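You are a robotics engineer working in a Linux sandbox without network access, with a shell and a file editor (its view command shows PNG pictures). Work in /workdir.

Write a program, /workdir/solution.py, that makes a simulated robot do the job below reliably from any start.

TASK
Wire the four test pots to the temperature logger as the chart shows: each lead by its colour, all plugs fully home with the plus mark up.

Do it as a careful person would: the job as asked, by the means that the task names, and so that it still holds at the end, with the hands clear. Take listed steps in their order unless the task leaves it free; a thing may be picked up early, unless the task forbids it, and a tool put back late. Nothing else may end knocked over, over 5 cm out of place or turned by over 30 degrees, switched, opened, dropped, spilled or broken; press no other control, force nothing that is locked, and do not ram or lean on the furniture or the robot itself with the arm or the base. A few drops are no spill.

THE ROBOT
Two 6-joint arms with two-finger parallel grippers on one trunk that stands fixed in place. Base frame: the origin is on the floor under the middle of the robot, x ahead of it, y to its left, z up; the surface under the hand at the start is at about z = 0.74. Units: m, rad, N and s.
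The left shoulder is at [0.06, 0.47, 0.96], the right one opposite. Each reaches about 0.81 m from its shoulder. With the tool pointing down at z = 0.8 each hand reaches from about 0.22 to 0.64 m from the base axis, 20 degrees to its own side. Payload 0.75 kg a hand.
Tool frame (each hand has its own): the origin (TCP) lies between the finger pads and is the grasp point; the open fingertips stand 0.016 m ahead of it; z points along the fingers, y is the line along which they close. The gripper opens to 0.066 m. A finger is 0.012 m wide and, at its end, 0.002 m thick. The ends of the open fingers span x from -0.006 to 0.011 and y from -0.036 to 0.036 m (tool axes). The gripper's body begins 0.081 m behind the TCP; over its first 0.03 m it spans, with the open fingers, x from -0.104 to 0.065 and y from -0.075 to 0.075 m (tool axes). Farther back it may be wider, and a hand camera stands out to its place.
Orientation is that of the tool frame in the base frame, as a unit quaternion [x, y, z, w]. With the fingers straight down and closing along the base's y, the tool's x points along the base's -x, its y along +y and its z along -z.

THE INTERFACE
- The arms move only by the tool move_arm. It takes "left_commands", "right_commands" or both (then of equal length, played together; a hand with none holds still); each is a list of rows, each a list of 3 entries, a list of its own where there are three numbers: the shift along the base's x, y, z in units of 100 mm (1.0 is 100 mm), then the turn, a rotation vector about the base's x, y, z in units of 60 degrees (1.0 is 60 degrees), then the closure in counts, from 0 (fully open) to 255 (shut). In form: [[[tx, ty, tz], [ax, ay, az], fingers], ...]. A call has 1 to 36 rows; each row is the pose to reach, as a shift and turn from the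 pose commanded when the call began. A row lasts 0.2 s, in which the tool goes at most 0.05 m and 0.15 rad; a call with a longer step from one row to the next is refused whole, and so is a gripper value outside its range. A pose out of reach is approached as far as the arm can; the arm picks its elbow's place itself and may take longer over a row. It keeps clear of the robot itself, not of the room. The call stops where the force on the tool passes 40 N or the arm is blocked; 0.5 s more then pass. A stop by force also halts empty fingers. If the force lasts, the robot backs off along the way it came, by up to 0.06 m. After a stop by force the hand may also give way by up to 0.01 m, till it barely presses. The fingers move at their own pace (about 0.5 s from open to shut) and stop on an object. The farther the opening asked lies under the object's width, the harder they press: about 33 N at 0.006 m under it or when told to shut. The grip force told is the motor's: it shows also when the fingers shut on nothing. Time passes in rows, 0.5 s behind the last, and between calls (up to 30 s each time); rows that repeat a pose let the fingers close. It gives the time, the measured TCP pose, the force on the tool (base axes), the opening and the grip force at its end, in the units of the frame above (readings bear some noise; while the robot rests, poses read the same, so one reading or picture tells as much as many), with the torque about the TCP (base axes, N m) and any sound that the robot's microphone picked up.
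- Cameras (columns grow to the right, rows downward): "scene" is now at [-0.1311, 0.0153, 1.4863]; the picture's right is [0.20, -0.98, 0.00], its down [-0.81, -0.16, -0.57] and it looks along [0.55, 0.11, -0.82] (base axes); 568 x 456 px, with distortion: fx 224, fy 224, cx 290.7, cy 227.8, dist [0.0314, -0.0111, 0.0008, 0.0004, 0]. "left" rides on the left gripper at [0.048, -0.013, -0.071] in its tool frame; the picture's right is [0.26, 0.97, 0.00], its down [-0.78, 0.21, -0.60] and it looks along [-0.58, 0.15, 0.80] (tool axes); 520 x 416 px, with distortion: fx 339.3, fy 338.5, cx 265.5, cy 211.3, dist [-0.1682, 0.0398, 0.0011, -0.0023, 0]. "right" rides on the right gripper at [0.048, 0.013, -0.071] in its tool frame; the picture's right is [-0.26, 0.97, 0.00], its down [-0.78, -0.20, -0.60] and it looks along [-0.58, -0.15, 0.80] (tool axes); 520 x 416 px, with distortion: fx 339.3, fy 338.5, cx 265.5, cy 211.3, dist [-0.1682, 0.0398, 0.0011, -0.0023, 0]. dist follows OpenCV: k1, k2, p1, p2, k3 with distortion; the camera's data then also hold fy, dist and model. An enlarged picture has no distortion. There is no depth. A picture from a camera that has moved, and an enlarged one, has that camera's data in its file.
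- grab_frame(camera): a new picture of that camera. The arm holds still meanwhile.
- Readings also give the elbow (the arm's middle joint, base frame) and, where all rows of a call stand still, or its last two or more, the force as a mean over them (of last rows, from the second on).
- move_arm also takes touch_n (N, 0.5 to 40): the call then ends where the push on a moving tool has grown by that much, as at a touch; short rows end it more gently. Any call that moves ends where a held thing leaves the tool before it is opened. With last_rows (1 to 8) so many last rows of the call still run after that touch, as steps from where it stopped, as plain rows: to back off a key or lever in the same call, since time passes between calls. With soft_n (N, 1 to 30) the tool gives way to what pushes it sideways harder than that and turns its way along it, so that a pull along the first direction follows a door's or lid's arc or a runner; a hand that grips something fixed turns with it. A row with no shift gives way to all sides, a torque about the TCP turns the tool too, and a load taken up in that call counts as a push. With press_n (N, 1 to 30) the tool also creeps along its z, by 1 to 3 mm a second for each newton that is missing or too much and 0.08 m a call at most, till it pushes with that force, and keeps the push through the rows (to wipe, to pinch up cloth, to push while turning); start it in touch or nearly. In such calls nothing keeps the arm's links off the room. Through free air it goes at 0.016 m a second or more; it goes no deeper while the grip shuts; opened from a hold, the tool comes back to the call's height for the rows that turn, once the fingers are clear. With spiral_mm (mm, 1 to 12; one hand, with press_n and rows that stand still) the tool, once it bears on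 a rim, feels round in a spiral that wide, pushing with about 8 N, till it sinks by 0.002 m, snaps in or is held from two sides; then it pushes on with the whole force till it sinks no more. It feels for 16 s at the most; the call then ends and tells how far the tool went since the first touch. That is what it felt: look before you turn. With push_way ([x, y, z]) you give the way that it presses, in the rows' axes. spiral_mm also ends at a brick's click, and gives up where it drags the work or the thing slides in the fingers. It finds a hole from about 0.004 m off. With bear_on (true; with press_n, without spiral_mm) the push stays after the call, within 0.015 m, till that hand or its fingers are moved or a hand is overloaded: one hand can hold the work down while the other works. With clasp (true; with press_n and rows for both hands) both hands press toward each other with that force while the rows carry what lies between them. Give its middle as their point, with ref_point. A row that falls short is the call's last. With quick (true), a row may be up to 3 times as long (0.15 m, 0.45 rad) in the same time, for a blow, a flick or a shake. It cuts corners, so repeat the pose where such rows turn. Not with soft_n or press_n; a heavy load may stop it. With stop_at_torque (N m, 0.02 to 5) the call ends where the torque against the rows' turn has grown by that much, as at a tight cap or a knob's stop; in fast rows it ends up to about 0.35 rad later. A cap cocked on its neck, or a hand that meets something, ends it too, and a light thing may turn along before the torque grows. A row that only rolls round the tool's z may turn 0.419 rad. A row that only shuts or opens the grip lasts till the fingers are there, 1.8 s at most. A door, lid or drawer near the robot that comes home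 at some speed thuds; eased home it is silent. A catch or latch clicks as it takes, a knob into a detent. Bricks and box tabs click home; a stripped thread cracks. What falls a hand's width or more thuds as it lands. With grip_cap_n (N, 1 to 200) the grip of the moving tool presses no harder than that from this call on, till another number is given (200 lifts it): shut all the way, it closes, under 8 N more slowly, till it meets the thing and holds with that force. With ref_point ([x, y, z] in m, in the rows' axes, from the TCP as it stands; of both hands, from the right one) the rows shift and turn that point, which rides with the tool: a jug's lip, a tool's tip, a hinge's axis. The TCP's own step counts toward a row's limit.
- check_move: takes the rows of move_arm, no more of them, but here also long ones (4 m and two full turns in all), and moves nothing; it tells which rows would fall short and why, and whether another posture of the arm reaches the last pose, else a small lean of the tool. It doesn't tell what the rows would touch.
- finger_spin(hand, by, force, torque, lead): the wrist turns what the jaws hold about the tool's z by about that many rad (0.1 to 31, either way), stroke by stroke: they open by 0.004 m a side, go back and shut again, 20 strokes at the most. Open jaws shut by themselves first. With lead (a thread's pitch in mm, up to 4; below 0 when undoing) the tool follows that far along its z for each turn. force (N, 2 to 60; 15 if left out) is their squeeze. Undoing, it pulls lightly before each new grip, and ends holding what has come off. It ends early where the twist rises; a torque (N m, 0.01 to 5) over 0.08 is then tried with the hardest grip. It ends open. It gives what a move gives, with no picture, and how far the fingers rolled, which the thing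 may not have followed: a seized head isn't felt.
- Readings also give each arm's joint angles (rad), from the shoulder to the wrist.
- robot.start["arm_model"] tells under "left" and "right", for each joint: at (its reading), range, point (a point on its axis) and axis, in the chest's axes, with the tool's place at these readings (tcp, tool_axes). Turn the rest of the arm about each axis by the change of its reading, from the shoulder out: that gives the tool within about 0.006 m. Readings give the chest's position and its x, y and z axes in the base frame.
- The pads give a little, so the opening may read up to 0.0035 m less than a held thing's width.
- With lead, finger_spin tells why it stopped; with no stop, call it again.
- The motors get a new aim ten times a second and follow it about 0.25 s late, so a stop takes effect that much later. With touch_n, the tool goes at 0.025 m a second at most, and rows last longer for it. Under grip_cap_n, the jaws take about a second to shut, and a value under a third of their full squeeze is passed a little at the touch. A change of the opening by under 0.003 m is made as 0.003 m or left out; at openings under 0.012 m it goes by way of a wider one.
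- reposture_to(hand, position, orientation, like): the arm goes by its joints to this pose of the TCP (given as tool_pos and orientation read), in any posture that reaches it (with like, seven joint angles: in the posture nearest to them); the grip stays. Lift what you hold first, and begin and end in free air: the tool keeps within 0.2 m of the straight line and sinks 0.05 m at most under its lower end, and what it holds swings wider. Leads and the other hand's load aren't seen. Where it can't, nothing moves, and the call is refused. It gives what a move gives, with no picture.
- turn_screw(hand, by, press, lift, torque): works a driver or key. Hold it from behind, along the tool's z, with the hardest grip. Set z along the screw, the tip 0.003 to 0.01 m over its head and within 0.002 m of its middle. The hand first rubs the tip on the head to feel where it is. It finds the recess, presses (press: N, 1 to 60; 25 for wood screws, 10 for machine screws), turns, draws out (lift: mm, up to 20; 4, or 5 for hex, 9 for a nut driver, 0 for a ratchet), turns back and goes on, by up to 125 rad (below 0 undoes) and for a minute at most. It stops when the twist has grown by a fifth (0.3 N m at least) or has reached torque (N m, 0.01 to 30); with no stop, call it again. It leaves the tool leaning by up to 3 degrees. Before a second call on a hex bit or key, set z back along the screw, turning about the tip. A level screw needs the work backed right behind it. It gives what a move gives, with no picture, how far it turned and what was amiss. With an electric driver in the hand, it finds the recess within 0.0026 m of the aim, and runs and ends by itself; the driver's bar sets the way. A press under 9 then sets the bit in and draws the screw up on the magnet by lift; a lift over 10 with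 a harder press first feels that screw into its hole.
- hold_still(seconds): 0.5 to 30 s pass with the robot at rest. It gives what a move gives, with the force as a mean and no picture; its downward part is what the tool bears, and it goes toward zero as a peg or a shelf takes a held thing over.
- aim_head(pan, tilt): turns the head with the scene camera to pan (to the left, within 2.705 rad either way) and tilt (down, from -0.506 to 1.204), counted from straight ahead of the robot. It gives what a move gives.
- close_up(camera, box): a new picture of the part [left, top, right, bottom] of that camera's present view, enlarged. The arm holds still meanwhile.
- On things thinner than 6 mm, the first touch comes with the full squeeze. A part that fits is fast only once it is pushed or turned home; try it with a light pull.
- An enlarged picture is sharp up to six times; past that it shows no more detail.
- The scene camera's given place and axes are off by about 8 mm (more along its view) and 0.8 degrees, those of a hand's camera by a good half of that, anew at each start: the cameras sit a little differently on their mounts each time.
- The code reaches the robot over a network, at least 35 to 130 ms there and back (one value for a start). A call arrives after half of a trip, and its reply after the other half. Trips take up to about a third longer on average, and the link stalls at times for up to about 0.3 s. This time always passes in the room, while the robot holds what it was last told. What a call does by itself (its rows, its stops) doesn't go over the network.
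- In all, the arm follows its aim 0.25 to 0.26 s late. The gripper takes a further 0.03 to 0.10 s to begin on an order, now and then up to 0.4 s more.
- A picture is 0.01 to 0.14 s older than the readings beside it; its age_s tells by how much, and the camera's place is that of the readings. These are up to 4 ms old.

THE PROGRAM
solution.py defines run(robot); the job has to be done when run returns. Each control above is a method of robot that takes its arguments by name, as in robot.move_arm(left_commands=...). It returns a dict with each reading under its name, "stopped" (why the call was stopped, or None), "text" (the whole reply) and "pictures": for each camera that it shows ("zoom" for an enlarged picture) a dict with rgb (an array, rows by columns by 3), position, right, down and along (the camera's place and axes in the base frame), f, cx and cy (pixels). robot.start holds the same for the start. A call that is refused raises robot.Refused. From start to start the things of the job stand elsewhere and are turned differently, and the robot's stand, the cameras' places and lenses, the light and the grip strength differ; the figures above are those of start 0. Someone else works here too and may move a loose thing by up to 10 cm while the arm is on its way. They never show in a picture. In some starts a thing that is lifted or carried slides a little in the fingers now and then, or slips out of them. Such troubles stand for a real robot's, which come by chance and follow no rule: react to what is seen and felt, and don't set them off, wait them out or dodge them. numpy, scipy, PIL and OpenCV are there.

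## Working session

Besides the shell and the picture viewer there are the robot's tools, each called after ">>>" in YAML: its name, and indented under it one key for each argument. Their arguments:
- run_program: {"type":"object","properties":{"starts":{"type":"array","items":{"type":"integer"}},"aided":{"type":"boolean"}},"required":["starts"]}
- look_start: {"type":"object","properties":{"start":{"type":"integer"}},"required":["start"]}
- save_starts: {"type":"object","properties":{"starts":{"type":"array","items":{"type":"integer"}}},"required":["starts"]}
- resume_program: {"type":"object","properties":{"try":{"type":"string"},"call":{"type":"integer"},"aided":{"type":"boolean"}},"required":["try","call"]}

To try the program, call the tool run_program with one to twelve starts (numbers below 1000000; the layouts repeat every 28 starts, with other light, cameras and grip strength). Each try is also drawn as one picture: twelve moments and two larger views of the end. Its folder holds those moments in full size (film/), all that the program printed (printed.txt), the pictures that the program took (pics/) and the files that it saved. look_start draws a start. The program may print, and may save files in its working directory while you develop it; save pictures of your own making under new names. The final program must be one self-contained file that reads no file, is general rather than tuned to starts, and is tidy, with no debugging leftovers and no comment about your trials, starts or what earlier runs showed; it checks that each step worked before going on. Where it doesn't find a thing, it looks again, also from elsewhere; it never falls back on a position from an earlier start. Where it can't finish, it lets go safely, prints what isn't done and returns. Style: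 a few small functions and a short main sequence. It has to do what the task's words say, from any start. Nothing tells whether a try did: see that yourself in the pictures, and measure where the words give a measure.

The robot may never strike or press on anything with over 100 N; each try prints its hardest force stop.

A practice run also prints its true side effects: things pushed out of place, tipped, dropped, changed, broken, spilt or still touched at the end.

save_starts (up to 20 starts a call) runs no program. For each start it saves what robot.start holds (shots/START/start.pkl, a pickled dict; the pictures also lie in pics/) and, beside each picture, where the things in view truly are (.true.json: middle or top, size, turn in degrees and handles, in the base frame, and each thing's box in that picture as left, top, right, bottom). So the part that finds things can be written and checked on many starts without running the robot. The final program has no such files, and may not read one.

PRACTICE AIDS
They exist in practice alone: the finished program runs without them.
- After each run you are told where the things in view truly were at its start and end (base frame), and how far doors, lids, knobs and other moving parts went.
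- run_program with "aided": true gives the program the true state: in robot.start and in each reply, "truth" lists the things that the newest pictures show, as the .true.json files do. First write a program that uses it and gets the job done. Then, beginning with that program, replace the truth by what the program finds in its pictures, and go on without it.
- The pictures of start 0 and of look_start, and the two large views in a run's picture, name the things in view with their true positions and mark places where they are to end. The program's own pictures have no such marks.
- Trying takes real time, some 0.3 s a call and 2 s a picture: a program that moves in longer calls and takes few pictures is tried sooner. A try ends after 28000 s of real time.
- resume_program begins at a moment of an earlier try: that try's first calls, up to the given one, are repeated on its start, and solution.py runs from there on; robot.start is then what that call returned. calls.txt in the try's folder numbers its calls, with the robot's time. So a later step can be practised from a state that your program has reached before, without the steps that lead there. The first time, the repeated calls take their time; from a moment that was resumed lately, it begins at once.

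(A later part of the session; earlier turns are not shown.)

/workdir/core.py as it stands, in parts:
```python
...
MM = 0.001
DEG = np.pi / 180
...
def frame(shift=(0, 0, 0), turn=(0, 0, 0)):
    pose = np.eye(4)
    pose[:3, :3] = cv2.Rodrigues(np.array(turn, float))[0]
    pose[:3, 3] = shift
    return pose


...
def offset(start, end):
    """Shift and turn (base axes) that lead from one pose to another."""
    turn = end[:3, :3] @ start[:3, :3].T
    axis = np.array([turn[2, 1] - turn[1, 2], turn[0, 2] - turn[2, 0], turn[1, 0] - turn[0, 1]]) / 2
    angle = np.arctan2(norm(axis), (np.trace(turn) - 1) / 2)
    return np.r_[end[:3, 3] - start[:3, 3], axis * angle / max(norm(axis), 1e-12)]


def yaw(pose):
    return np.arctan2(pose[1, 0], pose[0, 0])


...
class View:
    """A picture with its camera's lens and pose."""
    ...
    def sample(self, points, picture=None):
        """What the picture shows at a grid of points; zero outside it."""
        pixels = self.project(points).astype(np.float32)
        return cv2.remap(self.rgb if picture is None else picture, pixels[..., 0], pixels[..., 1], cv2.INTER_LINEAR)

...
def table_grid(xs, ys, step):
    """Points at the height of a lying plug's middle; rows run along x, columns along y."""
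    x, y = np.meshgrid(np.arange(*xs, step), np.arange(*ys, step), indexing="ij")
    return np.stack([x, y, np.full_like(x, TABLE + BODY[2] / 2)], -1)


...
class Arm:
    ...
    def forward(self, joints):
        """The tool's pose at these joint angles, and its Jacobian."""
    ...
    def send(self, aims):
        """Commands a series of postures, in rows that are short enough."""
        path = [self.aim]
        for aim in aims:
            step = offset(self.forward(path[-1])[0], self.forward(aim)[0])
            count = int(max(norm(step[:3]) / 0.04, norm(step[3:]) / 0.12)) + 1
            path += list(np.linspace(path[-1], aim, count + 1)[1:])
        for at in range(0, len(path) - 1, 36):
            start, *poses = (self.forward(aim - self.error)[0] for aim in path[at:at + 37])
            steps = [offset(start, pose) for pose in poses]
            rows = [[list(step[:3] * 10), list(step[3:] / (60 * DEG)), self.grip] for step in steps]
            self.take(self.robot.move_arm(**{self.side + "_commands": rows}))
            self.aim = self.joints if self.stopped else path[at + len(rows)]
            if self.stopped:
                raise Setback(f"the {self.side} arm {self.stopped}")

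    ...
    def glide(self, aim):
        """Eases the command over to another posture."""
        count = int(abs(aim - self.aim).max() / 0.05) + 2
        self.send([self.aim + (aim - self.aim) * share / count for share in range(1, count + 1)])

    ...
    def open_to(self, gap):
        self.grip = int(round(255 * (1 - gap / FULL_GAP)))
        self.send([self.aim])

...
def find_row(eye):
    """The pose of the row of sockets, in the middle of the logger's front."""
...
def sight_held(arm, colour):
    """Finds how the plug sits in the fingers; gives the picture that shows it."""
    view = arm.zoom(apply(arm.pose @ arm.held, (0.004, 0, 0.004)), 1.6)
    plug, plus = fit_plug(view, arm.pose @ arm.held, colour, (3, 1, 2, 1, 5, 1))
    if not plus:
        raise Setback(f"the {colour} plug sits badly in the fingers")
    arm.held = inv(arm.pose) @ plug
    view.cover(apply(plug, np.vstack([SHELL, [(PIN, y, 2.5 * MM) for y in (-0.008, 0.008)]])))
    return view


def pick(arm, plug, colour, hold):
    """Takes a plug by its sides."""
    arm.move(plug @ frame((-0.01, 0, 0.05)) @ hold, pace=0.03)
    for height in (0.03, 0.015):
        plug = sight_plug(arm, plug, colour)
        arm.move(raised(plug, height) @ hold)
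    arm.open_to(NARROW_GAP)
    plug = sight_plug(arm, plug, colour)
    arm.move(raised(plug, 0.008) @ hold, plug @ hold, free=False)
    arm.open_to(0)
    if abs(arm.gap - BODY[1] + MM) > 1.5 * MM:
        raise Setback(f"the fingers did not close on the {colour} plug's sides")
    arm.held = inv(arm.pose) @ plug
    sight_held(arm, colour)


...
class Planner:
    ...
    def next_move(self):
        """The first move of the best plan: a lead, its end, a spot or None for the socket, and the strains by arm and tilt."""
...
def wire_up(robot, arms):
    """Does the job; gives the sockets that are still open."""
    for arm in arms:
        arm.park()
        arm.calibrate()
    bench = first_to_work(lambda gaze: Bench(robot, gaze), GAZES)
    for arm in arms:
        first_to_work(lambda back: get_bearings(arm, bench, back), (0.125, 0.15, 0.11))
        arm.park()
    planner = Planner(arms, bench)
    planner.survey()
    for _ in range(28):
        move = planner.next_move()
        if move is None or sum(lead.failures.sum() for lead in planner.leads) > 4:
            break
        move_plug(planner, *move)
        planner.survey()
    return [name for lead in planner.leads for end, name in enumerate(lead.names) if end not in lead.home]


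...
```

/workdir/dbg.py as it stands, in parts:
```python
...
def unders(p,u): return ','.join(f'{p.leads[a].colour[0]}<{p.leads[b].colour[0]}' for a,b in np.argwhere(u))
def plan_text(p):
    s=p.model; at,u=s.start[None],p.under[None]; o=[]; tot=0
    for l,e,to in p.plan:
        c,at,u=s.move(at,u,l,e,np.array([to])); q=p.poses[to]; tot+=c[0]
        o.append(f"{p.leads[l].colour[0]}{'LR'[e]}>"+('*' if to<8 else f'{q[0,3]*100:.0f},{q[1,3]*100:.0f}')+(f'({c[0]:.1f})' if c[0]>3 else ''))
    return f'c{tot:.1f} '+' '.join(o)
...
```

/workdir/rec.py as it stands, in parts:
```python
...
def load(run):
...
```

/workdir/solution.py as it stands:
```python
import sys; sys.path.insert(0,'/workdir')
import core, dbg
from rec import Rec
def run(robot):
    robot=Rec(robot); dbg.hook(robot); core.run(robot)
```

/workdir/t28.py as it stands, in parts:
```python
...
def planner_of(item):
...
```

```bash
cd /workdir; grep -n -B8 -A8 FAILED runs/027_start86/log.txt | cut -c1-200 | head -60; echo ------; grep -n -B14 -A22 FAILED runs/027_start87/log.txt | cut -c1-200 | head -120
```

```text
169-#365    push 17.5 [-0.4  0.3  0.1] [-0.1 -0.1 -0.4] [-23.4   2.    2.6] snap
170-#365  HOME
171-#372 PLAN [y<g,y<p] n4 c6.6 oR>31,2 oL>31,10 oR>* oL>*
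172-#372 MOVE orange pot 3 from [311. 221.] -10 to [310.  20.]
173-#372  pick left orange 18 tip 1.0
174-#374    plug [ 1.5 -0.7 -1.1] -2 q [2.36, -0.56, 0.44]
175-#376    plug [ 0.2  0.3 -0.2] 0 q [2.34, -0.61, 0.35]
176-#379    plug [0.2 0.1 0. ] 0 q [2.34, -0.73, 0.31]
177:#382 sight_held FAILED the orange plug's outline is unclear
178:#382 pick FAILED the orange plug's outline is unclear
179-#384   put [-0.3 -0.3 -0.3] [0.3 0.1 0.1] [-3.5  4.1  3.6]
180-#391 PLAN [y<g,y<p] n4 c7.7 oR>31,-2(3.0) oL>31,10 oR>* oL>*
181-#391 MOVE orange pot 3 from [309. 227.] -10 to [310. -20.]
182-#391  pick left orange 13 tip 1.0
183-#393    plug [ 0.5 -0.6 -1.4] -2 q [2.34, -0.36, 0.49]
184-#395    plug [-0.1 -0.1  0.2] 0 q [2.32, -0.35, 0.4]
185-#398    plug [0.4 0.2 0. ] 0 q [2.31, -0.39, 0.36]
186-#401   held [ 2.   0.9 -0.3] [-1.4 -0.   1. ] gap 0.0238
------
17-#38    holes [ 0.3  0.3 -0.5] at [-29.8  -0.4  -1.7] [ 0.1  0.3 -0.1]
18-#40    holes [-0.7 -0.1  0. ] at [-22.1  -0.1  -0.3] [ 0.2 -0.  -0. ]
19-#47   entered [-11.5  -0.3   0.3] [ 0.  -0.1 -0. ] [-9.7 11.6  2. ] held [-0.6  1.1  0.2] [ 0.6 -0.3  2. ] q [1.24, -0.64, 0.76]
20-#48    push 3.5 [-9.6 -0.   0.5] [ 0.3 -0.   0. ] [-14.6  11.4   3.1] 
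21-#49    push 7.0 [-5.9  0.4  0.1] [ 0.  -0.2 -0.3] [-14.4   9.6   3.2] 
22-#50    push 10.5 [-3.7  0.4  0. ] [ 0.1 -0.1 -0. ] [-16.6   2.4   3.6] 
23-#51    push 14.0 [0.1 0.5 0.1] [-0.  -0.3 -0.5] [-19.6   4.7   0.6] snap
24-#51  HOME
25-#58 PLAN [y<o,o<y] n15 c27.1 gR>39,-30 gL>30,-22 pR>* oR>39,26(4.4) yR>* oL>35,32 oR>30,2 yL>* oL>30,10 oR>* oL>* gL>35,4 gR>30,-2 gL>* gR>*
26-#58 MOVE green CH 1 from [ 395. -272.] 0 to [ 394. -300.]
27-#58  pick right green 26 tip 1.0
28-#60    plug [ 0.8  5.  -2.1] 3 q [2.3, -0.94, 0.4]
29-#62    plug [-0.2 -0.7 -0.2] 0 q [2.27, -1.03, 0.31]
30-#65    plug [0.1 0.1 0. ] 0 q [2.27, -1.15, 0.29]
31:#67 send FAILED the right arm stopped in row 1 (right hand): the force on the tool passed its limit at 43 N (the readings are from after the stop); the commanded pose is now the measured one
32:#67 pick FAILED the right arm stopped in row 1 (right hand): the force on the tool passed its limit at 43 N (the readings are from after the stop); the commanded pose is now the measured one
33-#74 PLAN [y<o,o<y] n15 c27.8 gR>35,-32 gL>30,-22 pR>* oR>39,26(4.4) yR>* oL>35,32 oR>30,2 yL>* oL>30,10 oR>* oL>* gL>35,4 gR>30,-2 gL>* gR>*
34-#74 MOVE green CH 1 from [ 395. -276.] 0 to [ 349. -320.]
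35-#74  pick right green 30 tip 1.0
36-#76    plug [ 0.9  5.  -1.7] 2 q [2.36, -1.2, 0.38]
37-#78    plug [-0.2 -0.4 -0.3] 0 q [2.32, -1.4, 0.33]
38-#81    plug [-0.  -0.1 -0. ] 0 q [2.31, -1.52, 0.31]
39:#83 send FAILED the right arm stopped in row 1 (right hand): the force on the tool passed its limit at 40 N (the readings are from after the stop); the commanded pose is now the measured one
40:#83 pick FAILED the right arm stopped in row 1 (right hand): the force on the tool passed its limit at 40 N (the readings are from after the stop); the commanded pose is now the measured one
41-#90 PLAN [y<o,o<y] n14 c27.7 gL>30,-22 pR>* oR>39,26(4.4) yR>* oL>35,32 oR>30,2 yL>* oL>30,10 oR>* oL>* gL>35,4 gR>30,-2 gL>* gR>*
42-#90 MOVE green pot 2 from [ 391. -202.] 0 to [ 304. -220.]
43-#90  pick right green 22 tip 1.0
44-#92    plug [ 1.3  5.3 -2.7] 3 q [2.08, -0.62, 0.54]
45-#94    plug [-0.5 -0.7  0.1] 0 q [2.05, -0.63, 0.46]
46-#97    plug [-0.2  0.2  0.1] 0 q [2.04, -0.69, 0.43]
47-#100   held [-1.  -0.7 -0.1] [ 0.5 -0.9 -0.6] gap 0.0239
48-#102   put [-0.7  1.  -0.5] [-0.1  0.3  0.2] [-3.7 -5.   3.9]
49-#109 PLAN [y<o,o<y] n14 c26.1 gR>30,-30 pR>* oR>39,26(4.4) yR>* oL>35,32 oR>30,2 yL>* oL>30,10 oR>* oL>* gL>35,4 gR>30,-2 gL>* gR>*
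50-#109 MOVE green CH 1 from [ 395. -278.] 0 to [ 304. -300.]
51-#109  pick right green 22 tip 1.0
52-#111    plug [ 0.3  4.  -2.2] 1 q [2.27, -0.68, 0.41]
53-#113    plug [-0.3 -0.6 -0.1] 0 q [2.24, -0.73, 0.34]
54-#116    plug [ 0.1  0.1 -0.2] 0 q [2.24, -0.88, 0.29]
55-#119   held [-0.4 -1.6 -0.3] [ 0.4 -1.2 -4.4] gap 0.0246
56-#121   put [0.7 0.2 1. ] [ 0.2  0.2 -0.3] [-4.7 -2.9  4.3]
57-#128 PLAN [y<o,o<y] n13 c24.9 pR>* oR>39,26(4.4) yR>* oL>35,32 oR>30,2 yL>* oL>30,10 oR>* oL>* gL>30,2 gR>30,-6 gL>* gR>*
58-#128 MOVE purple pot 4 from [ 401. -137.] -40 to socket
59-#128  pick right purple 26 tip 1.0
60-#130    plug [-1.2  1.4 -2.6] 2 q [1.5, -0.53, 1.12]
61-#132    plug [ 0.3 -0.4 -0.2] 0 q [1.51, -0.54, 1.02]
62-#135    plug [ 0.1 -0.2  0.3] 0 q [1.51, -0.55, 0.99]
```

View /workdir/runs/027_start87/film.png

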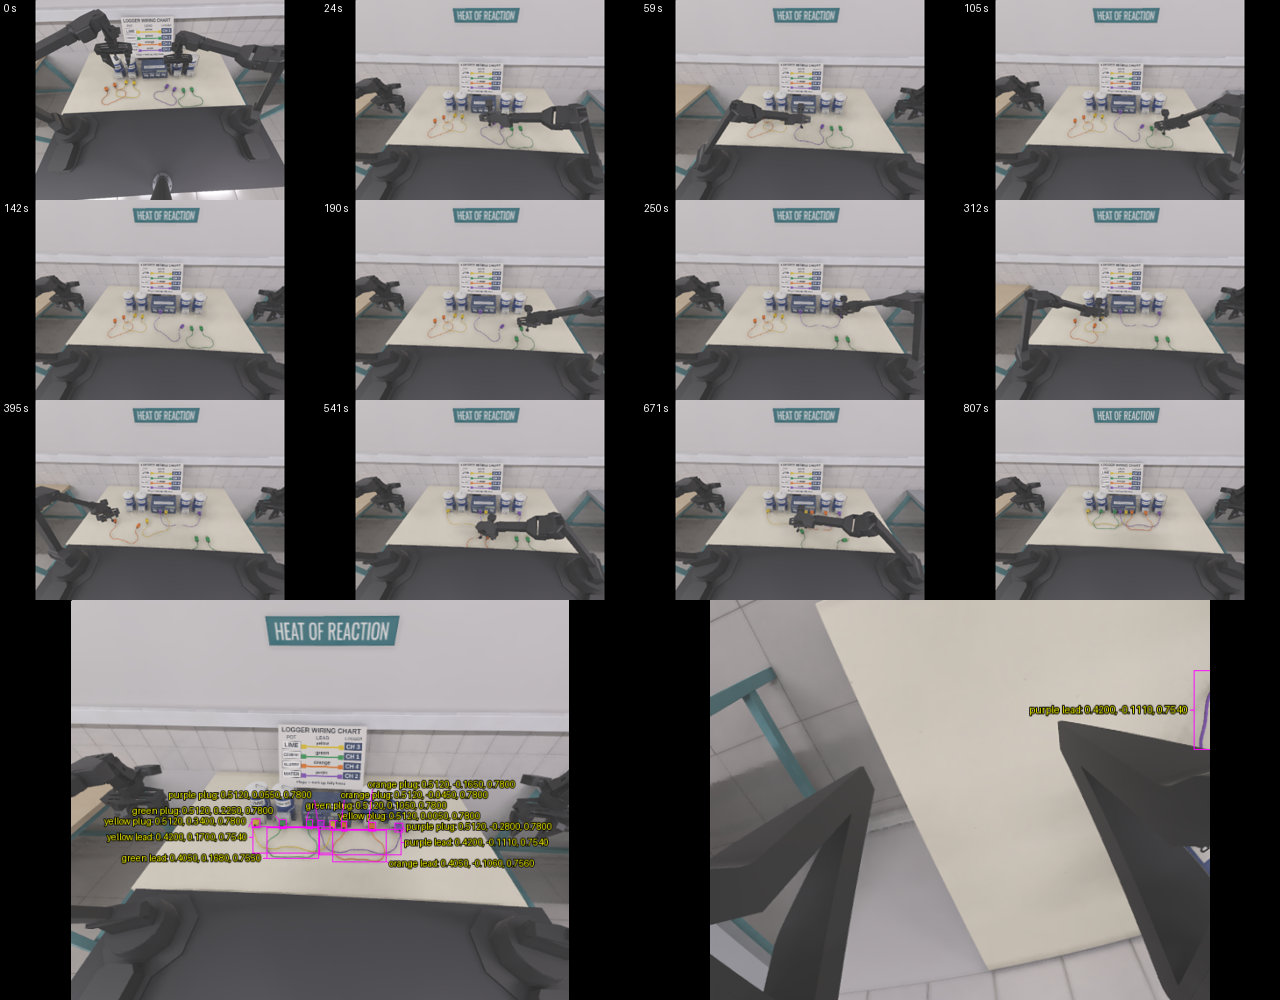

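```bash
cd /workdir; cat > t32.py <<'E'
import rec,sys,numpy as np
L=rec.load(sys.argv[1]); side=sys.argv[2]
for n in range(int(sys.argv[3]),int(sys.argv[4])+1):
    name,kw,r=L[n]
    if name=='move_arm':
        rows=kw.get(side+'_commands')
        print(n,len(rows),np.round(np.array(rows[-1][0])*100,1),rows[-1][2],'pos',r[side+'_tool_pos'],'F',r[side+'_force'],'T',r[side+'_wrist_torque'],'gap',r[side+'_finger_gap'],'q',np.delete(r[side+'_joint angles'],2).tolist(),r['stopped'] and 'STOP',r.get('heard') or '')
E
python3 t32.py 027_start87 right 59 69; python3 t32.py 027_start87 right 77 85;  python3 t32.py 027_start87 right 112 120; ls runs/027_start86/ov | grep -E '^38[0-2]|^379'; ls runs/027_start87/ov | grep -E '^06[0-9]'
```

```text
59 15 [  67.8  274.1 -201.4] 0 pos [0.3685, -0.2709, 0.8072] F [-4.3, -4.8, 4.3] T [-0.19, -0.02, -0.15] gap 0.066 q [0.742, 0.248, 2.313, -0.969, 0.386, 1.623] None 
61 4 [ 12.8   6.3 -20.6] 0 pos [0.3803, -0.263, 0.7865] F [-5.5, -3.5, 5.0] T [-0.2, 0.01, -0.17] gap 0.066 q [0.705, 0.33, 2.281, -1.061, 0.291, 1.651] None 
63 3 [ -2.1   1.7 -15.1] 0 pos [0.3796, -0.2614, 0.773] F [-3.6, -3.4, 5.8] T [-0.18, -0.05, -0.13] gap 0.066 q [0.712, 0.377, 2.279, -1.21, 0.276, 1.815] None 
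64 1 [0. 0. 0.] 120 pos [0.3789, -0.2605, 0.7722] F [-5.3, -5.0, 3.4] T [-0.01, 0.01, 0.03] gap 0.035 q [0.712, 0.377, 2.278, -1.18, 0.272, 1.778] None 
66 6 [  0.7  -3.6 -16.7] 120 pos [0.3797, -0.2644, 0.7582] F [-17.6, -7.8, 21.4] T [-0.57, 0.34, -0.42] gap 0.036 q [0.702, 0.422, 2.279, -1.339, 0.258, 1.953] None 
67 1 [0. 0. 0.] 255 pos [0.3816, -0.2662, 0.7589] F [1.3, 1.8, 0.9] T [-0.2, -0.05, -0.13] gap 0.0288 q [0.7, 0.421, 2.281, -1.365, 0.262, 1.977] STOP 
68 2 [0. 0. 0.] 255 pos [0.3813, -0.2663, 0.7588] F [0.1, 0.9, 0.8] T [-0.09, -0.06, 0.0] gap 0.0239 q [0.7, 0.421, 2.281, -1.361, 0.262, 1.974] None 
69 1 [0. 0. 0.] 100 pos [0.3807, -0.2661, 0.7587] F [0.9, 0.8, -0.5] T [-0.07, -0.06, -0.01] gap 0.0398 q [0.7, 0.421, 2.281, -1.354, 0.262, 1.969] None 
77 4 [ 13.3   6.7 -21. ] 0 pos [0.3776, -0.2675, 0.7859] F [-4.7, -3.2, 4.2] T [-0.15, -0.09, -0.11] gap 0.0659 q [0.733, 0.33, 2.332, -1.426, 0.319, 2.059] None 
79 3 [ -0.4   1.  -14.6] 0 pos [0.3776, -0.2663, 0.7715] F [-4.4, -3.1, 4.8] T [-0.13, -0.1, -0.12] gap 0.0659 q [0.726, 0.379, 2.328, -1.567, 0.298, 2.199] None 
80 1 [0. 0. 0.] 120 pos [0.378, -0.2655, 0.771] F [-4.7, -1.8, 4.4] T [-0.06, -0.04, -0.14] gap 0.0349 q [0.724, 0.38, 2.323, -1.538, 0.293, 2.162] None 
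82 6 [ -1.2   0.4 -14.9] 120 pos [0.377, -0.2655, 0.7579] F [-13.2, -7.0, 17.7] T [-0.29, 0.44, -0.29] gap 0.0358 q [0.733, 0.428, 2.318, -1.649, 0.307, 2.297] None 
83 1 [0. 0. 0.] 255 pos [0.3776, -0.2683, 0.7582] F [-1.4, -1.0, -3.4] T [-0.09, -0.08, -0.03] gap 0.0288 q [0.73, 0.426, 2.32, -1.641, 0.314, 2.283] STOP 
84 2 [0. 0. 0.] 255 pos [0.3781, -0.2679, 0.7585] F [-1.8, 0.5, 2.7] T [0.0, -0.14, 0.0] gap 0.0239 q [0.73, 0.426, 2.32, -1.649, 0.314, 2.292] None 
85 1 [0. 0. 0.] 100 pos [0.3778, -0.2681, 0.7584] F [-1.4, -0.2, -0.1] T [-0.11, -0.11, -0.04] gap 0.0398 q [0.73, 0.426, 2.32, -1.642, 0.314, 2.285] None 
112 4 [ 11.8   5.9 -20.8] 0 pos [0.3816, -0.2705, 0.7864] F [-5.3, -3.7, 3.8] T [-0.16, 0.11, -0.12] gap 0.0659 q [0.67, 0.328, 2.25, -0.757, 0.323, 1.353] None 
114 3 [ -1.5   2.6 -14.8] 0 pos [0.3837, -0.268, 0.7731] F [-2.3, -1.8, 4.6] T [-0.19, 0.03, -0.13] gap 0.0659 q [0.67, 0.375, 2.248, -0.892, 0.279, 1.489] None 
115 1 [0. 0. 0.] 120 pos [0.3843, -0.2678, 0.7724] F [-0.3, -2.1, 3.9] T [-0.16, 0.02, -0.14] gap 0.0349 q [0.67, 0.377, 2.248, -0.909, 0.278, 1.511] None 
117 6 [ -2.7  -1.8 -16.7] 120 pos [0.3812, -0.2691, 0.7585] F [-4.4, -5.5, 11.3] T [-0.22, 0.06, 0.01] gap 0.0353 q [0.674, 0.419, 2.248, -0.976, 0.264, 1.578] None 
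118 1 [0. 0. 0.] 255 pos [0.3815, -0.2716, 0.7584] F [-6.6, -7.8, 13.5] T [-0.21, 0.2, 0.08] gap 0.0246 q [0.668, 0.419, 2.248, -0.967, 0.267, 1.564] None 
120 19 [-93.7 -31.6  16.9] 255 pos [0.2885, -0.2975, 0.7748] F [-1.4, 0.4, 3.1] T [-0.22, -0.08, -0.16] gap 0.0246 q [0.808, 0.208, 2.559, -1.169, 0.251, 1.859] None 
379plug.jpg
382plugfail.jpg
060plug.jpg
062plug.jpg
065plug.jpg
```

```bash
cd /workdir; python3 - <<'E'
import cv2,numpy as np
f=['027_start86/ov/379plug.jpg','027_start86/ov/382plugfail.jpg','027_start87/ov/065plug.jpg','027_start87/ov/081plug.jpg']
im=[cv2.imread('runs/'+x) for x in f]
cv2.imwrite('v/a.png',np.vstack([np.hstack(im[:2]),np.hstack(im[2:])]))
E
```

```text
(no output)
```

View /workdir/v/a.png

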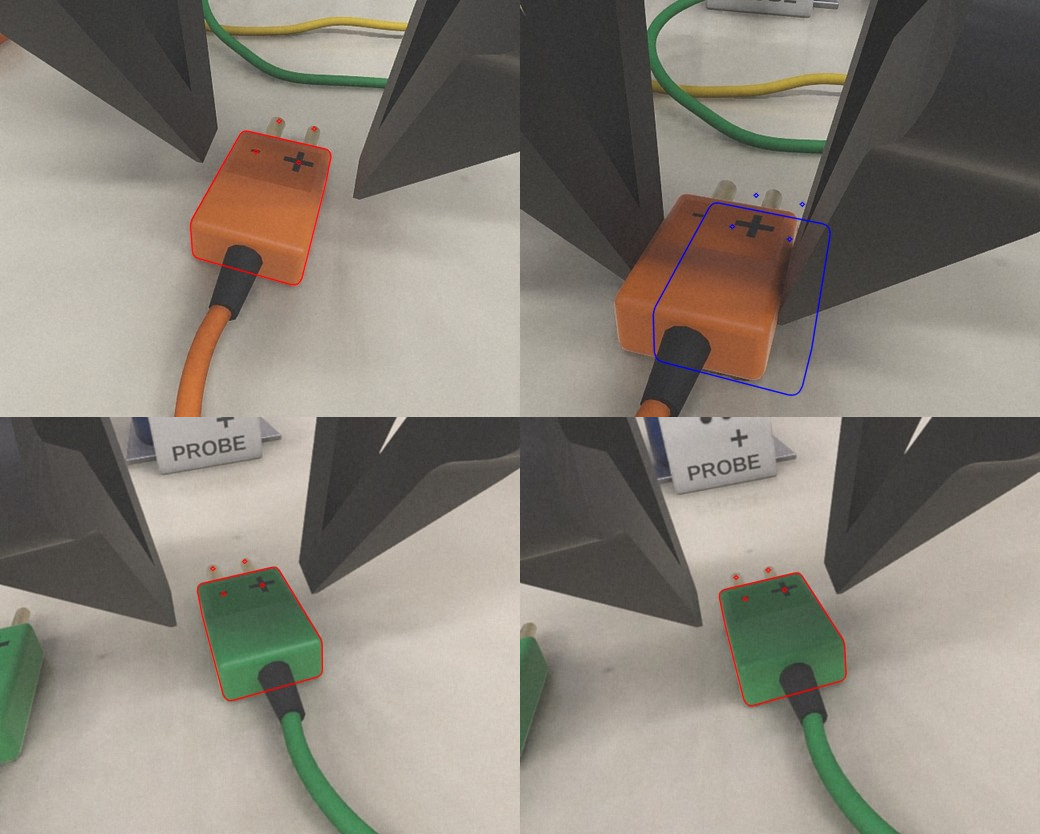

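```bash
cd /workdir; python3 - <<'E'
s=open('core.py').read()
def rep(a,b):
    global s
    assert s.count(a)==1,(s.count(a),a); s=s.replace(a,b)
rep('''        path = [self.aim]
        for aim in aims:
            step = offset(self.forward(path[-1])[0], self.forward(aim)[0])
            count = int(max(norm(step[:3]) / 0.04, norm(step[3:]) / 0.12)) + 1
            path += list(np.linspace(path[-1], aim, count + 1)[1:])
''','''        path, aims = [self.aim], list(aims)
        while aims:
            step = offset(self.forward(path[-1])[0], self.forward(aims[0])[0])
            if norm(step[:3]) < 0.04 and norm(step[3:]) < 0.12:
                path.append(aims.pop(0))
            else:
                aims.insert(0, (path[-1] + aims[0]) / 2)
''')
rep('''plug @ hold, free=False)
    arm.open_to(0)
''','''plug @ hold, free=False)
    arm.glide(arm.joints)
    arm.open_to(0)
''')
rep('''    arm.held = inv(arm.pose) @ plug
    sight_held(arm, colour)
''','''    arm.held = inv(hold) @ frame((hold @ inv(arm.pose) @ plug)[:3, 3] * [1, 0, 1])
    sight_held(arm, colour)
''')
rep("range(28)","range(45)"); rep("for lead in planner.leads) > 4:","for lead in planner.leads) > 8:")
open('core.py','w').write(s)
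E
cp core.py solution.py
```

```text
(no output)
```

>>> run_program:
  starts: [29,33]

```text
start 29: the program ran to its end; ended at 619 s after 518 calls; force stops 0; side effects: green lead a on the floor; green lead b on the floor; picture: runs/028_start29/film.png
truly, at the start (base frame, m): yellow lead middle [0.281, 0.156, 0.742]; yellow plug middle [0.392, 0.154, 0.746], turned -109.0 degrees; yellow plug middle [0.369, 0.088, 0.746], turned -109.0 degrees; green lead middle [0.252, -0.281, 0.742]; green plug middle [0.339, -0.211, 0.746], turned -70.0 degrees; green plug middle [0.364, -0.276, 0.746], turned -70.0 degrees; orange lead middle [0.234, 0.322, 0.74]; orange plug middle [0.34, 0.358, 0.746], turned -89.0 degrees; orange plug middle [0.341, 0.288, 0.746], turned -89.0 degrees; purple lead middle [0.359, -0.112, 0.742]; purple plug middle [0.445, -0.086, 0.746], turned -65.0 degrees; purple plug middle [0.475, -0.15, 0.746], turned -65.0 degrees
truly, at the end (base frame, m): yellow lead middle [0.42, 0.171, 0.754]; yellow plug middle [0.511, 0.34, 0.78], turned -90.0 degrees; yellow plug middle [0.512, 0.005, 0.78], turned -90.0 degrees; orange lead middle [0.404, -0.106, 0.756]; orange plug middle [0.512, -0.045, 0.78], turned -90.0 degrees; orange plug middle [0.512, -0.165, 0.78], turned -90.0 degrees; purple lead middle [0.419, -0.108, 0.754]; purple plug middle [0.512, 0.055, 0.78], turned -90.0 degrees; purple plug middle [0.512, -0.28, 0.78], turned -89.0 degrees
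not done: no plug is home in pot 2, CH 1

start 33: the program ran to its end; ended at 732 s after 502 calls; force stops 0; side effects: none; picture: runs/028_start33/film.png
truly, at the start (base frame, m): yellow lead middle [0.345, 0.069, 0.744]; yellow plug middle [0.455, 0.091, 0.746], turned -99.0 degrees; yellow plug middle [0.444, 0.02, 0.746], turned -94.0 degrees; green lead middle [0.292, -0.332, 0.742]; green plug middle [0.393, -0.285, 0.746], turned -84.0 degrees; green plug middle [0.401, -0.354, 0.746], turned -84.0 degrees; orange lead middle [0.318, 0.273, 0.742]; orange plug middle [0.426, 0.303, 0.746], turned -92.0 degrees; orange plug middle [0.423, 0.233, 0.746], turned -92.0 degrees; purple lead middle [0.287, -0.051, 0.742]; purple plug middle [0.399, -0.069, 0.746], turned -117.0 degrees; purple plug middle [0.367, -0.131, 0.746], turned -116.0 degrees
truly, at the end (base frame, m): yellow lead middle [0.42, 0.175, 0.754]; yellow plug middle [0.512, 0.34, 0.78], turned -90.0 degrees; yellow plug middle [0.512, 0.005, 0.78], turned -90.0 degrees; green lead middle [0.405, 0.162, 0.755]; green plug middle [0.512, 0.226, 0.78], turned -91.0 degrees; green plug middle [0.512, 0.105, 0.78], turned -89.0 degrees; orange lead middle [0.405, -0.106, 0.756]; orange plug middle [0.512, -0.045, 0.78], turned -90.0 degrees; orange plug middle [0.512, -0.165, 0.78], turned -90.0 degrees; purple lead middle [0.42, -0.11, 0.754]; purple plug middle [0.512, 0.055, 0.78], turned -90.0 degrees; purple plug middle [0.512, -0.28, 0.78], turned -91.0 degrees
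all eight plugs are home
```

View /workdir/runs/028_start29/film.png

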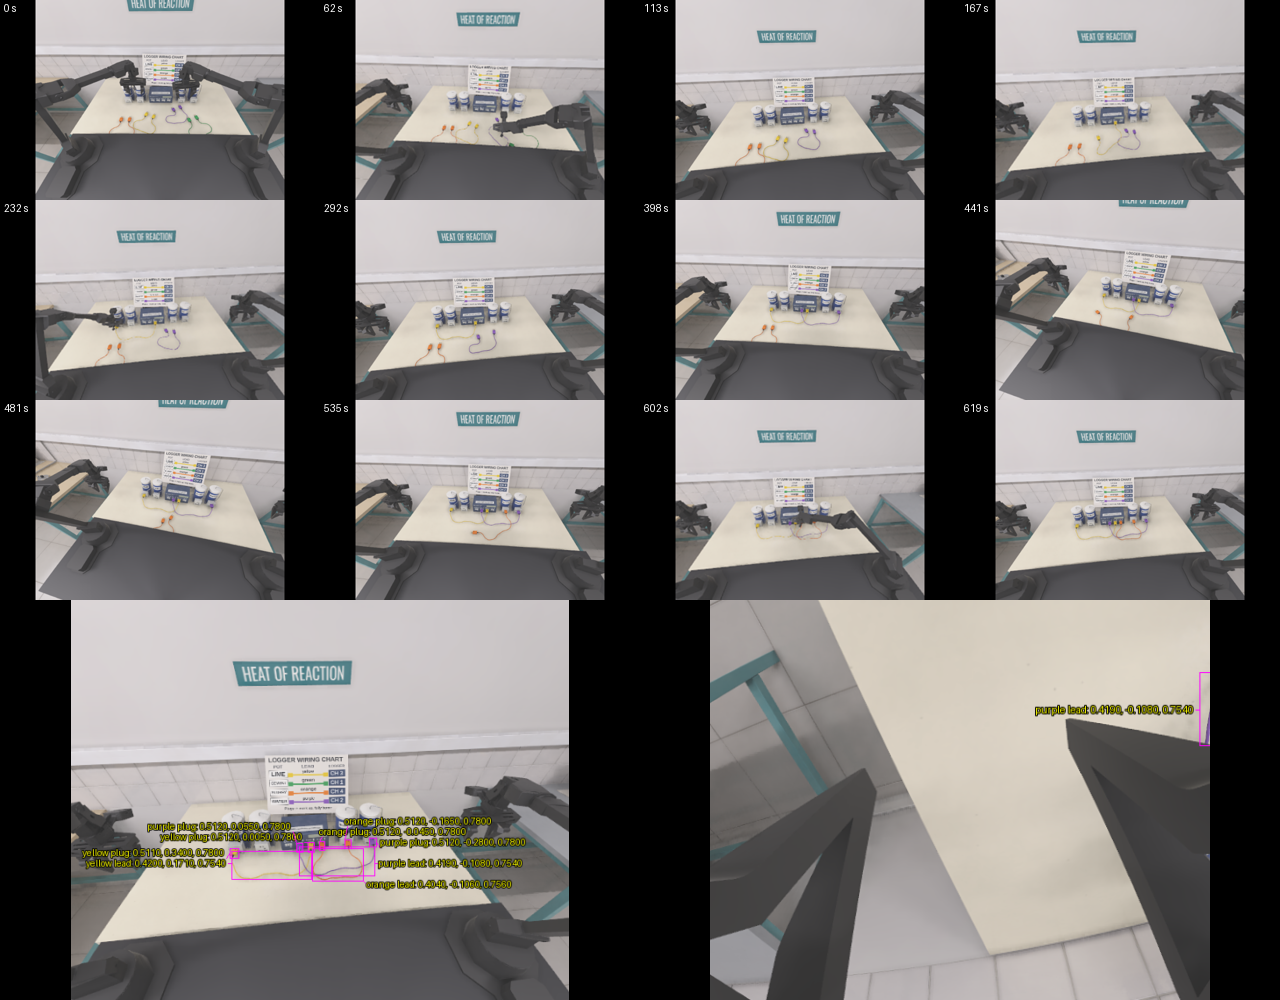

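```bash
cd /workdir; ls runs/028_start29; ls runs/028_start29/pics | wc -l; ls runs/028_start29/pics | head -30; head -c 1500 runs/028_start29/calls.txt; grep -n -i "thud\|heard" runs/028_start29/calls.txt | head
```

```text
calls.txt
film
film.png
pics
printed.txt
solution.py
436
000_left.json
000_left.png
000_right.json
000_right.png
000_scene.json
000_scene.png
002_left.json
002_left.png
005_right.json
005_right.png
007_scene.json
007_scene.png
008_zoom.json
008_zoom.png
009_zoom.json
009_zoom.png
010_zoom.json
010_zoom.png
011_zoom.json
011_zoom.png
012_zoom.json
012_zoom.png
015_zoom.json
015_zoom.png
019_zoom.json
019_zoom.png
022_zoom.json
022_zoom.png
023_zoom.json
023_zoom.png
1 3.6 s move_arm
2 3.7 s grab_frame
3 7.9 s move_arm
4 7.9 s grab_frame
5 9.2 s aim_head
6 9.3 s grab_frame
7 9.5 s close_up
8 10.0 s close_up
9 10.1 s close_up
10 10.2 s close_up
11 10.3 s close_up
12 14.8 s move_arm
13 14.9 s close_up
14 20.2 s move_arm
15 25.0 s move_arm
16 25.1 s close_up
17 30.7 s move_arm
18 31.9 s close_up
19 32.2 s close_up
20 32.3 s close_up
21 48.8 s move_arm
22 48.9 s close_up
23 50.4 s move_arm
24 50.5 s close_up
25 51.7 s move_arm
26 52.7 s move_arm
27 52.8 s close_up
28 54.7 s move_arm
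29 55.7 s move_arm
30 56.7 s move_arm
31 56.8 s close_up
32 61.6 s move_arm
33 63.5 s move_arm
34 64.5 s move_arm
35 65.4 s move_arm
36 67.8 s move_arm
37 72.1 s move_arm
38 72.2 s close_up
39 72.2 s close_up
40 72.3 s close_up
41 83.2 s move_arm
42 83.3 s close_up
43 84.8 s move_arm
44 84.9 s close_up
45 86.2 s move_arm
46 87.1 s move_arm
47 87.2 s close_up
48 89.3 s move_arm
49 90.3 s move_arm
50 91.3 s move_arm
51 91.4 s close_up
52 95.6 s move_arm
53 97.2 s move_arm
54 98.2 s move_arm
55 99.2 s move_arm
56 101.6 s move_arm
57 105.6 s move_arm
58 105.7 s close_up
59 105.8 s close_up
60 105.9 s close_up
61 109.2 s aim_head
62 109.3 s grab_frame
63 109.4 s close_up
64 109.5 s close_up
65 109.6 s close_up
66 112.9 s aim_head
67 112.9 s grab_frame
68 113.0 s close_up
69 113.1 s close_up
70 113.2 s close_up
71 123.8 s move_arm
72 123.9 s close_up
73 125.4 s move_arm
74 125.5 s close_up
75 126.7 s move_arm
76 127.8 s move_arm
77 127.8 s close_up
78 129.7 s move_arm
7
```

```bash
cd /workdir; ls runs/028_start29/pics/*.png | sed -n 8,34p | xargs -n1 basename | tr '\n' ' '; ls runs/028_start29/film; python3 - <<'E'
import cv2,numpy as np,glob
f=sorted(glob.glob('runs/028_start29/pics/*.png'))
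sel=[x for x in f if 20<=int(x.split('/')[-1][:3])<=66]
ims=[]
for x in sel:
    im=cv2.resize(cv2.imread(x),(320,256),interpolation=cv2.INTER_AREA); cv2.putText(im,x.split('/')[-1][:8],(3,14),0,0.5,(0,0,255),1); ims.append(im)
ims+=[0*ims[0]]*(-len(ims)%5)
cv2.imwrite('v/a.png',np.vstack([np.hstack(ims[k:k+5]) for k in range(0,len(ims),5)]))
E
```

```text
009_zoom.png 010_zoom.png 011_zoom.png 012_zoom.png 015_zoom.png 019_zoom.png 022_zoom.png 023_zoom.png 024_zoom.png 027_zoom.png 029_zoom.png 032_zoom.png 037_zoom.png 046_zoom.png 047_zoom.png 048_zoom.png 051_zoom.png 053_zoom.png 056_zoom.png 061_zoom.png 070_zoom.png 071_zoom.png 072_zoom.png 075_scene.png 076_zoom.png 077_zoom.png 078_zoom.png 00_0s.png
01_62s.png
02_113s.png
03_167s.png
04_232s.png
05_292s.png
06_398s.png
07_441s.png
08_481s.png
09_535s.png
10_602s.png
11_619s.png
```

View /workdir/v/a.png

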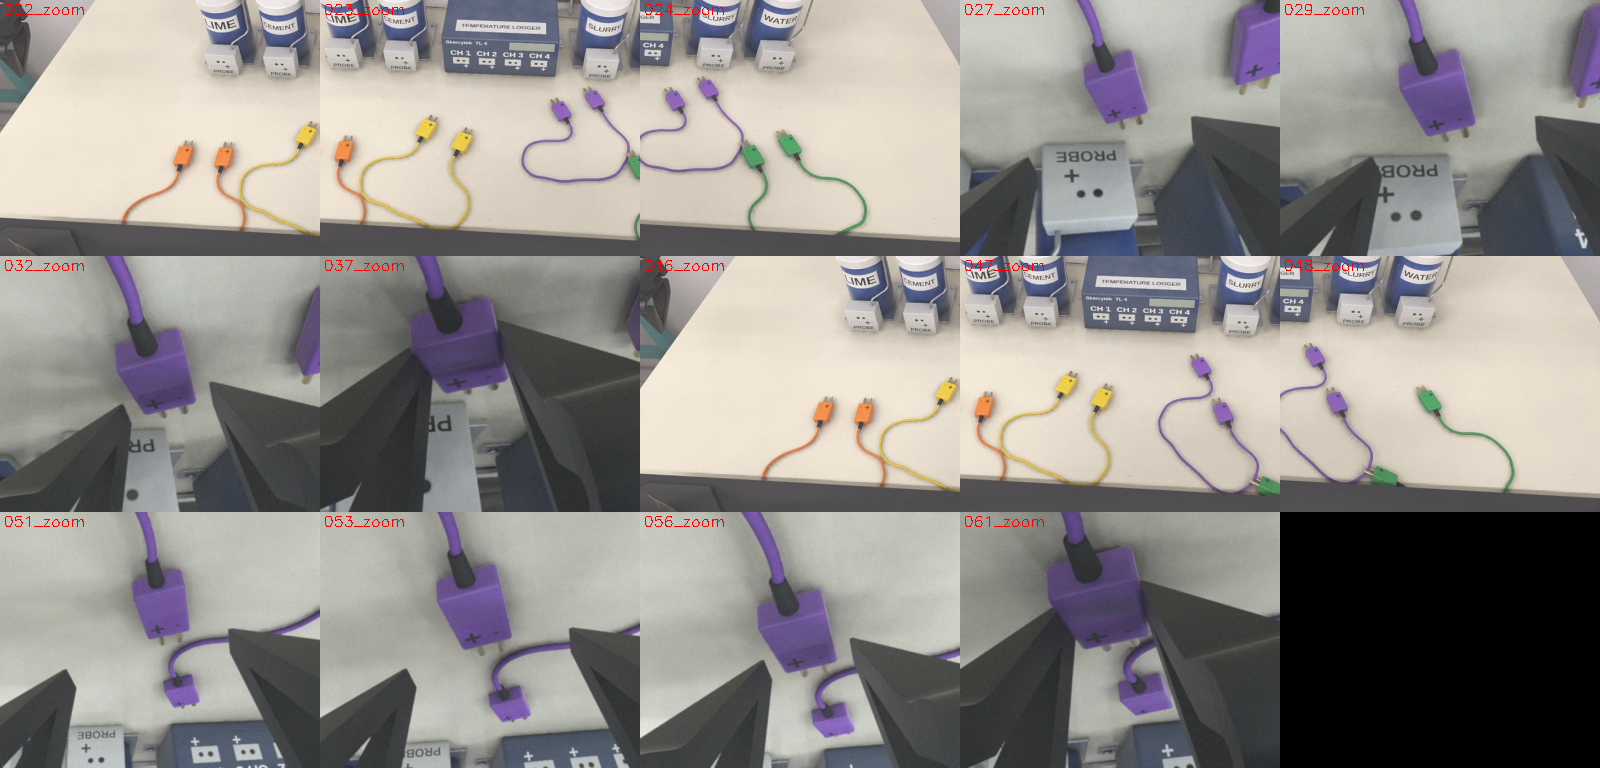

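```bash
cd /workdir; python3 t28.py 1 ; python3 - <<'E'
import json,glob
import pickle,cv2,numpy as np,t28,core
from core import *
S=pickle.load(open('set.pkl','rb'))
print(len(S),[s[0] for s in S][28:40])
ims=[]
for k in range(28):
    p=t28.planner_of(S[k]) if 0 else None
    tag,row,tiles=S[k]; T=[]
    for t in tiles:
        v=View.__new__(View); v.__dict__.update(t); T.append(v)
    g=table_grid((0.19,0.56),(-0.45,0.55),2.6*MM)
    im=np.max([t.sample(g) for t in T],0)[::-1,::-1,::-1].copy(); cv2.putText(im,tag,(3,14),0,0.5,(0,0,255),1); ims.append(im)
cv2.imwrite('v/a.png',np.vstack([np.hstack(ims[k:k+4]) for k in range(0,28,4)]))
E
```

```text
L1 [] n15 c22.2 yR>* oR>31,30 yL>* pL>36,4 gL>45,-24 pL>* gL>31,6 gR>31,-2 pR>* gL>* gR>* oR>31,2 oL>31,10 oR>* oL>* 3+10s
131 ['start40#20', 'start40#53', 'start40#133', 'start40#185', 'start40#217', 'start40#236', 'start40#255', 'start40#317', 'start40#350', 'start40#361', 'start40#380', 'start40#399']
```

View /workdir/v/a.png

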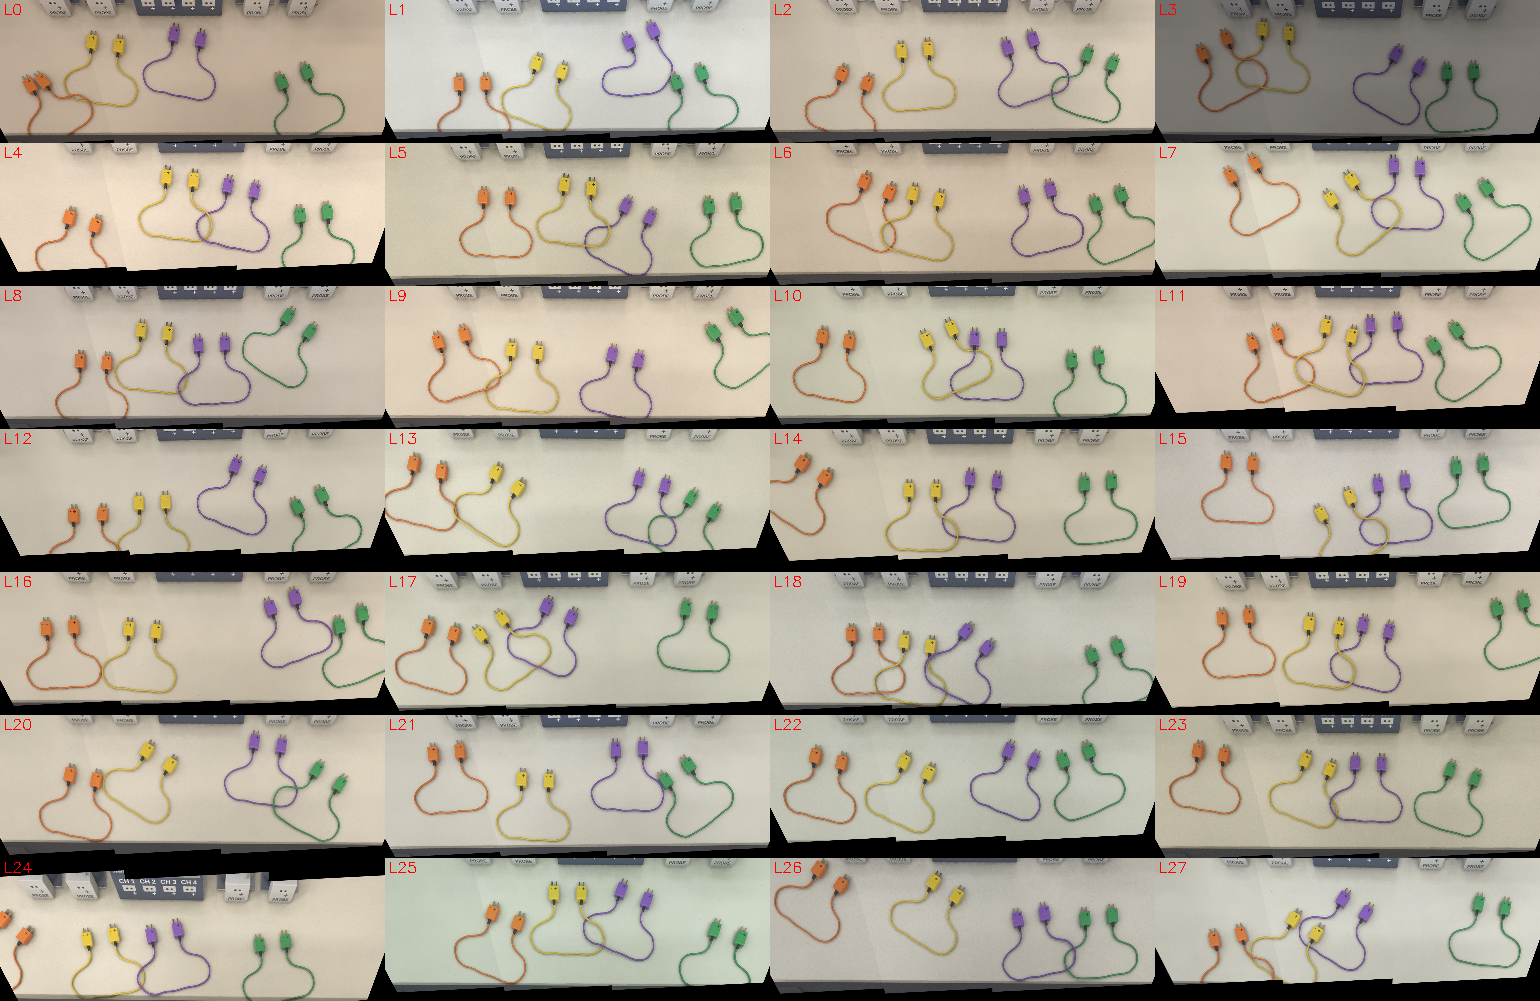

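```bash
cd /workdir; cat > t33.py <<'E'
# plan from the pictures of a run: t33.py RUN first_tile_number
import sys,json,cv2,numpy as np,t28,core,pickle
from core import *
def pic(run,name):
    d=json.load(open(f'runs/{run}/pics/{name}.json')); d['rgb']=cv2.imread(f'runs/{run}/pics/{name}.png')[...,::-1]; return d
def item(run,n):
    eye=type('E',(),{})(); eye.lens=pic(run,'007_scene'); eye.zoom=lambda *a: View(pic(run,'008_zoom'))
    row=find_row(eye)
    return (f'{run}#{n}',row,[dict(View(pic(run,f'{n+k:03d}_zoom')).__dict__) for k in range(3)])
if __name__=='__main__':
    for n in map(int,sys.argv[2:]):
        p=t28.planner_of(item(sys.argv[1],n)); p.next_move()
        print(n,f'[{t28.unders(p,p.under)}]',t28.plan_text(p))
        for l in p.leads: print('  ',l.colour,l.loose,[((e[:2,3]*1000).round().tolist(),round(yaw(e)/DEG)) for e in l.ends])
E
python3 t33.py 028_start29 22 46
```

```text
22 [] c21.5 yR>* yL>* pL>36,4 gL>31,-22 pL>* oR>31,6 pR>* oL>36,12 oR>* oL>* gL>31,6 gR>31,-2 gL>* gR>*
   yellow [0, 1] [([410.0, 142.0], -20), ([384.0, 76.0], -20)]
   green [0, 1] [([352.0, -214.0], 20), ([376.0, -280.0], 20)]
   orange [0, 1] [([357.0, 354.0], 0), ([359.0, 282.0], 0)]
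   purple [0, 1] [([462.0, -90.0], 20), ([492.0, -154.0], 20)]
46 [p<g] c16.4 pR>45,-16(3.1) yR>* yL>* pL>40,-2 pL>* pR>* oR>31,6 oL>36,12 oR>* oL>*
   yellow [0, 1] [([410.0, 142.0], -20), ([384.0, 76.0], -20)]
   green [0, 1] [([233.0, -175.0], 60), ([378.0, -280.0], 20)]
   orange [0, 1] [([357.0, 354.0], 0), ([359.0, 282.0], 0)]
   purple [0, 1] [([462.0, -90.0], 20), ([366.0, -122.0], 20)]
```

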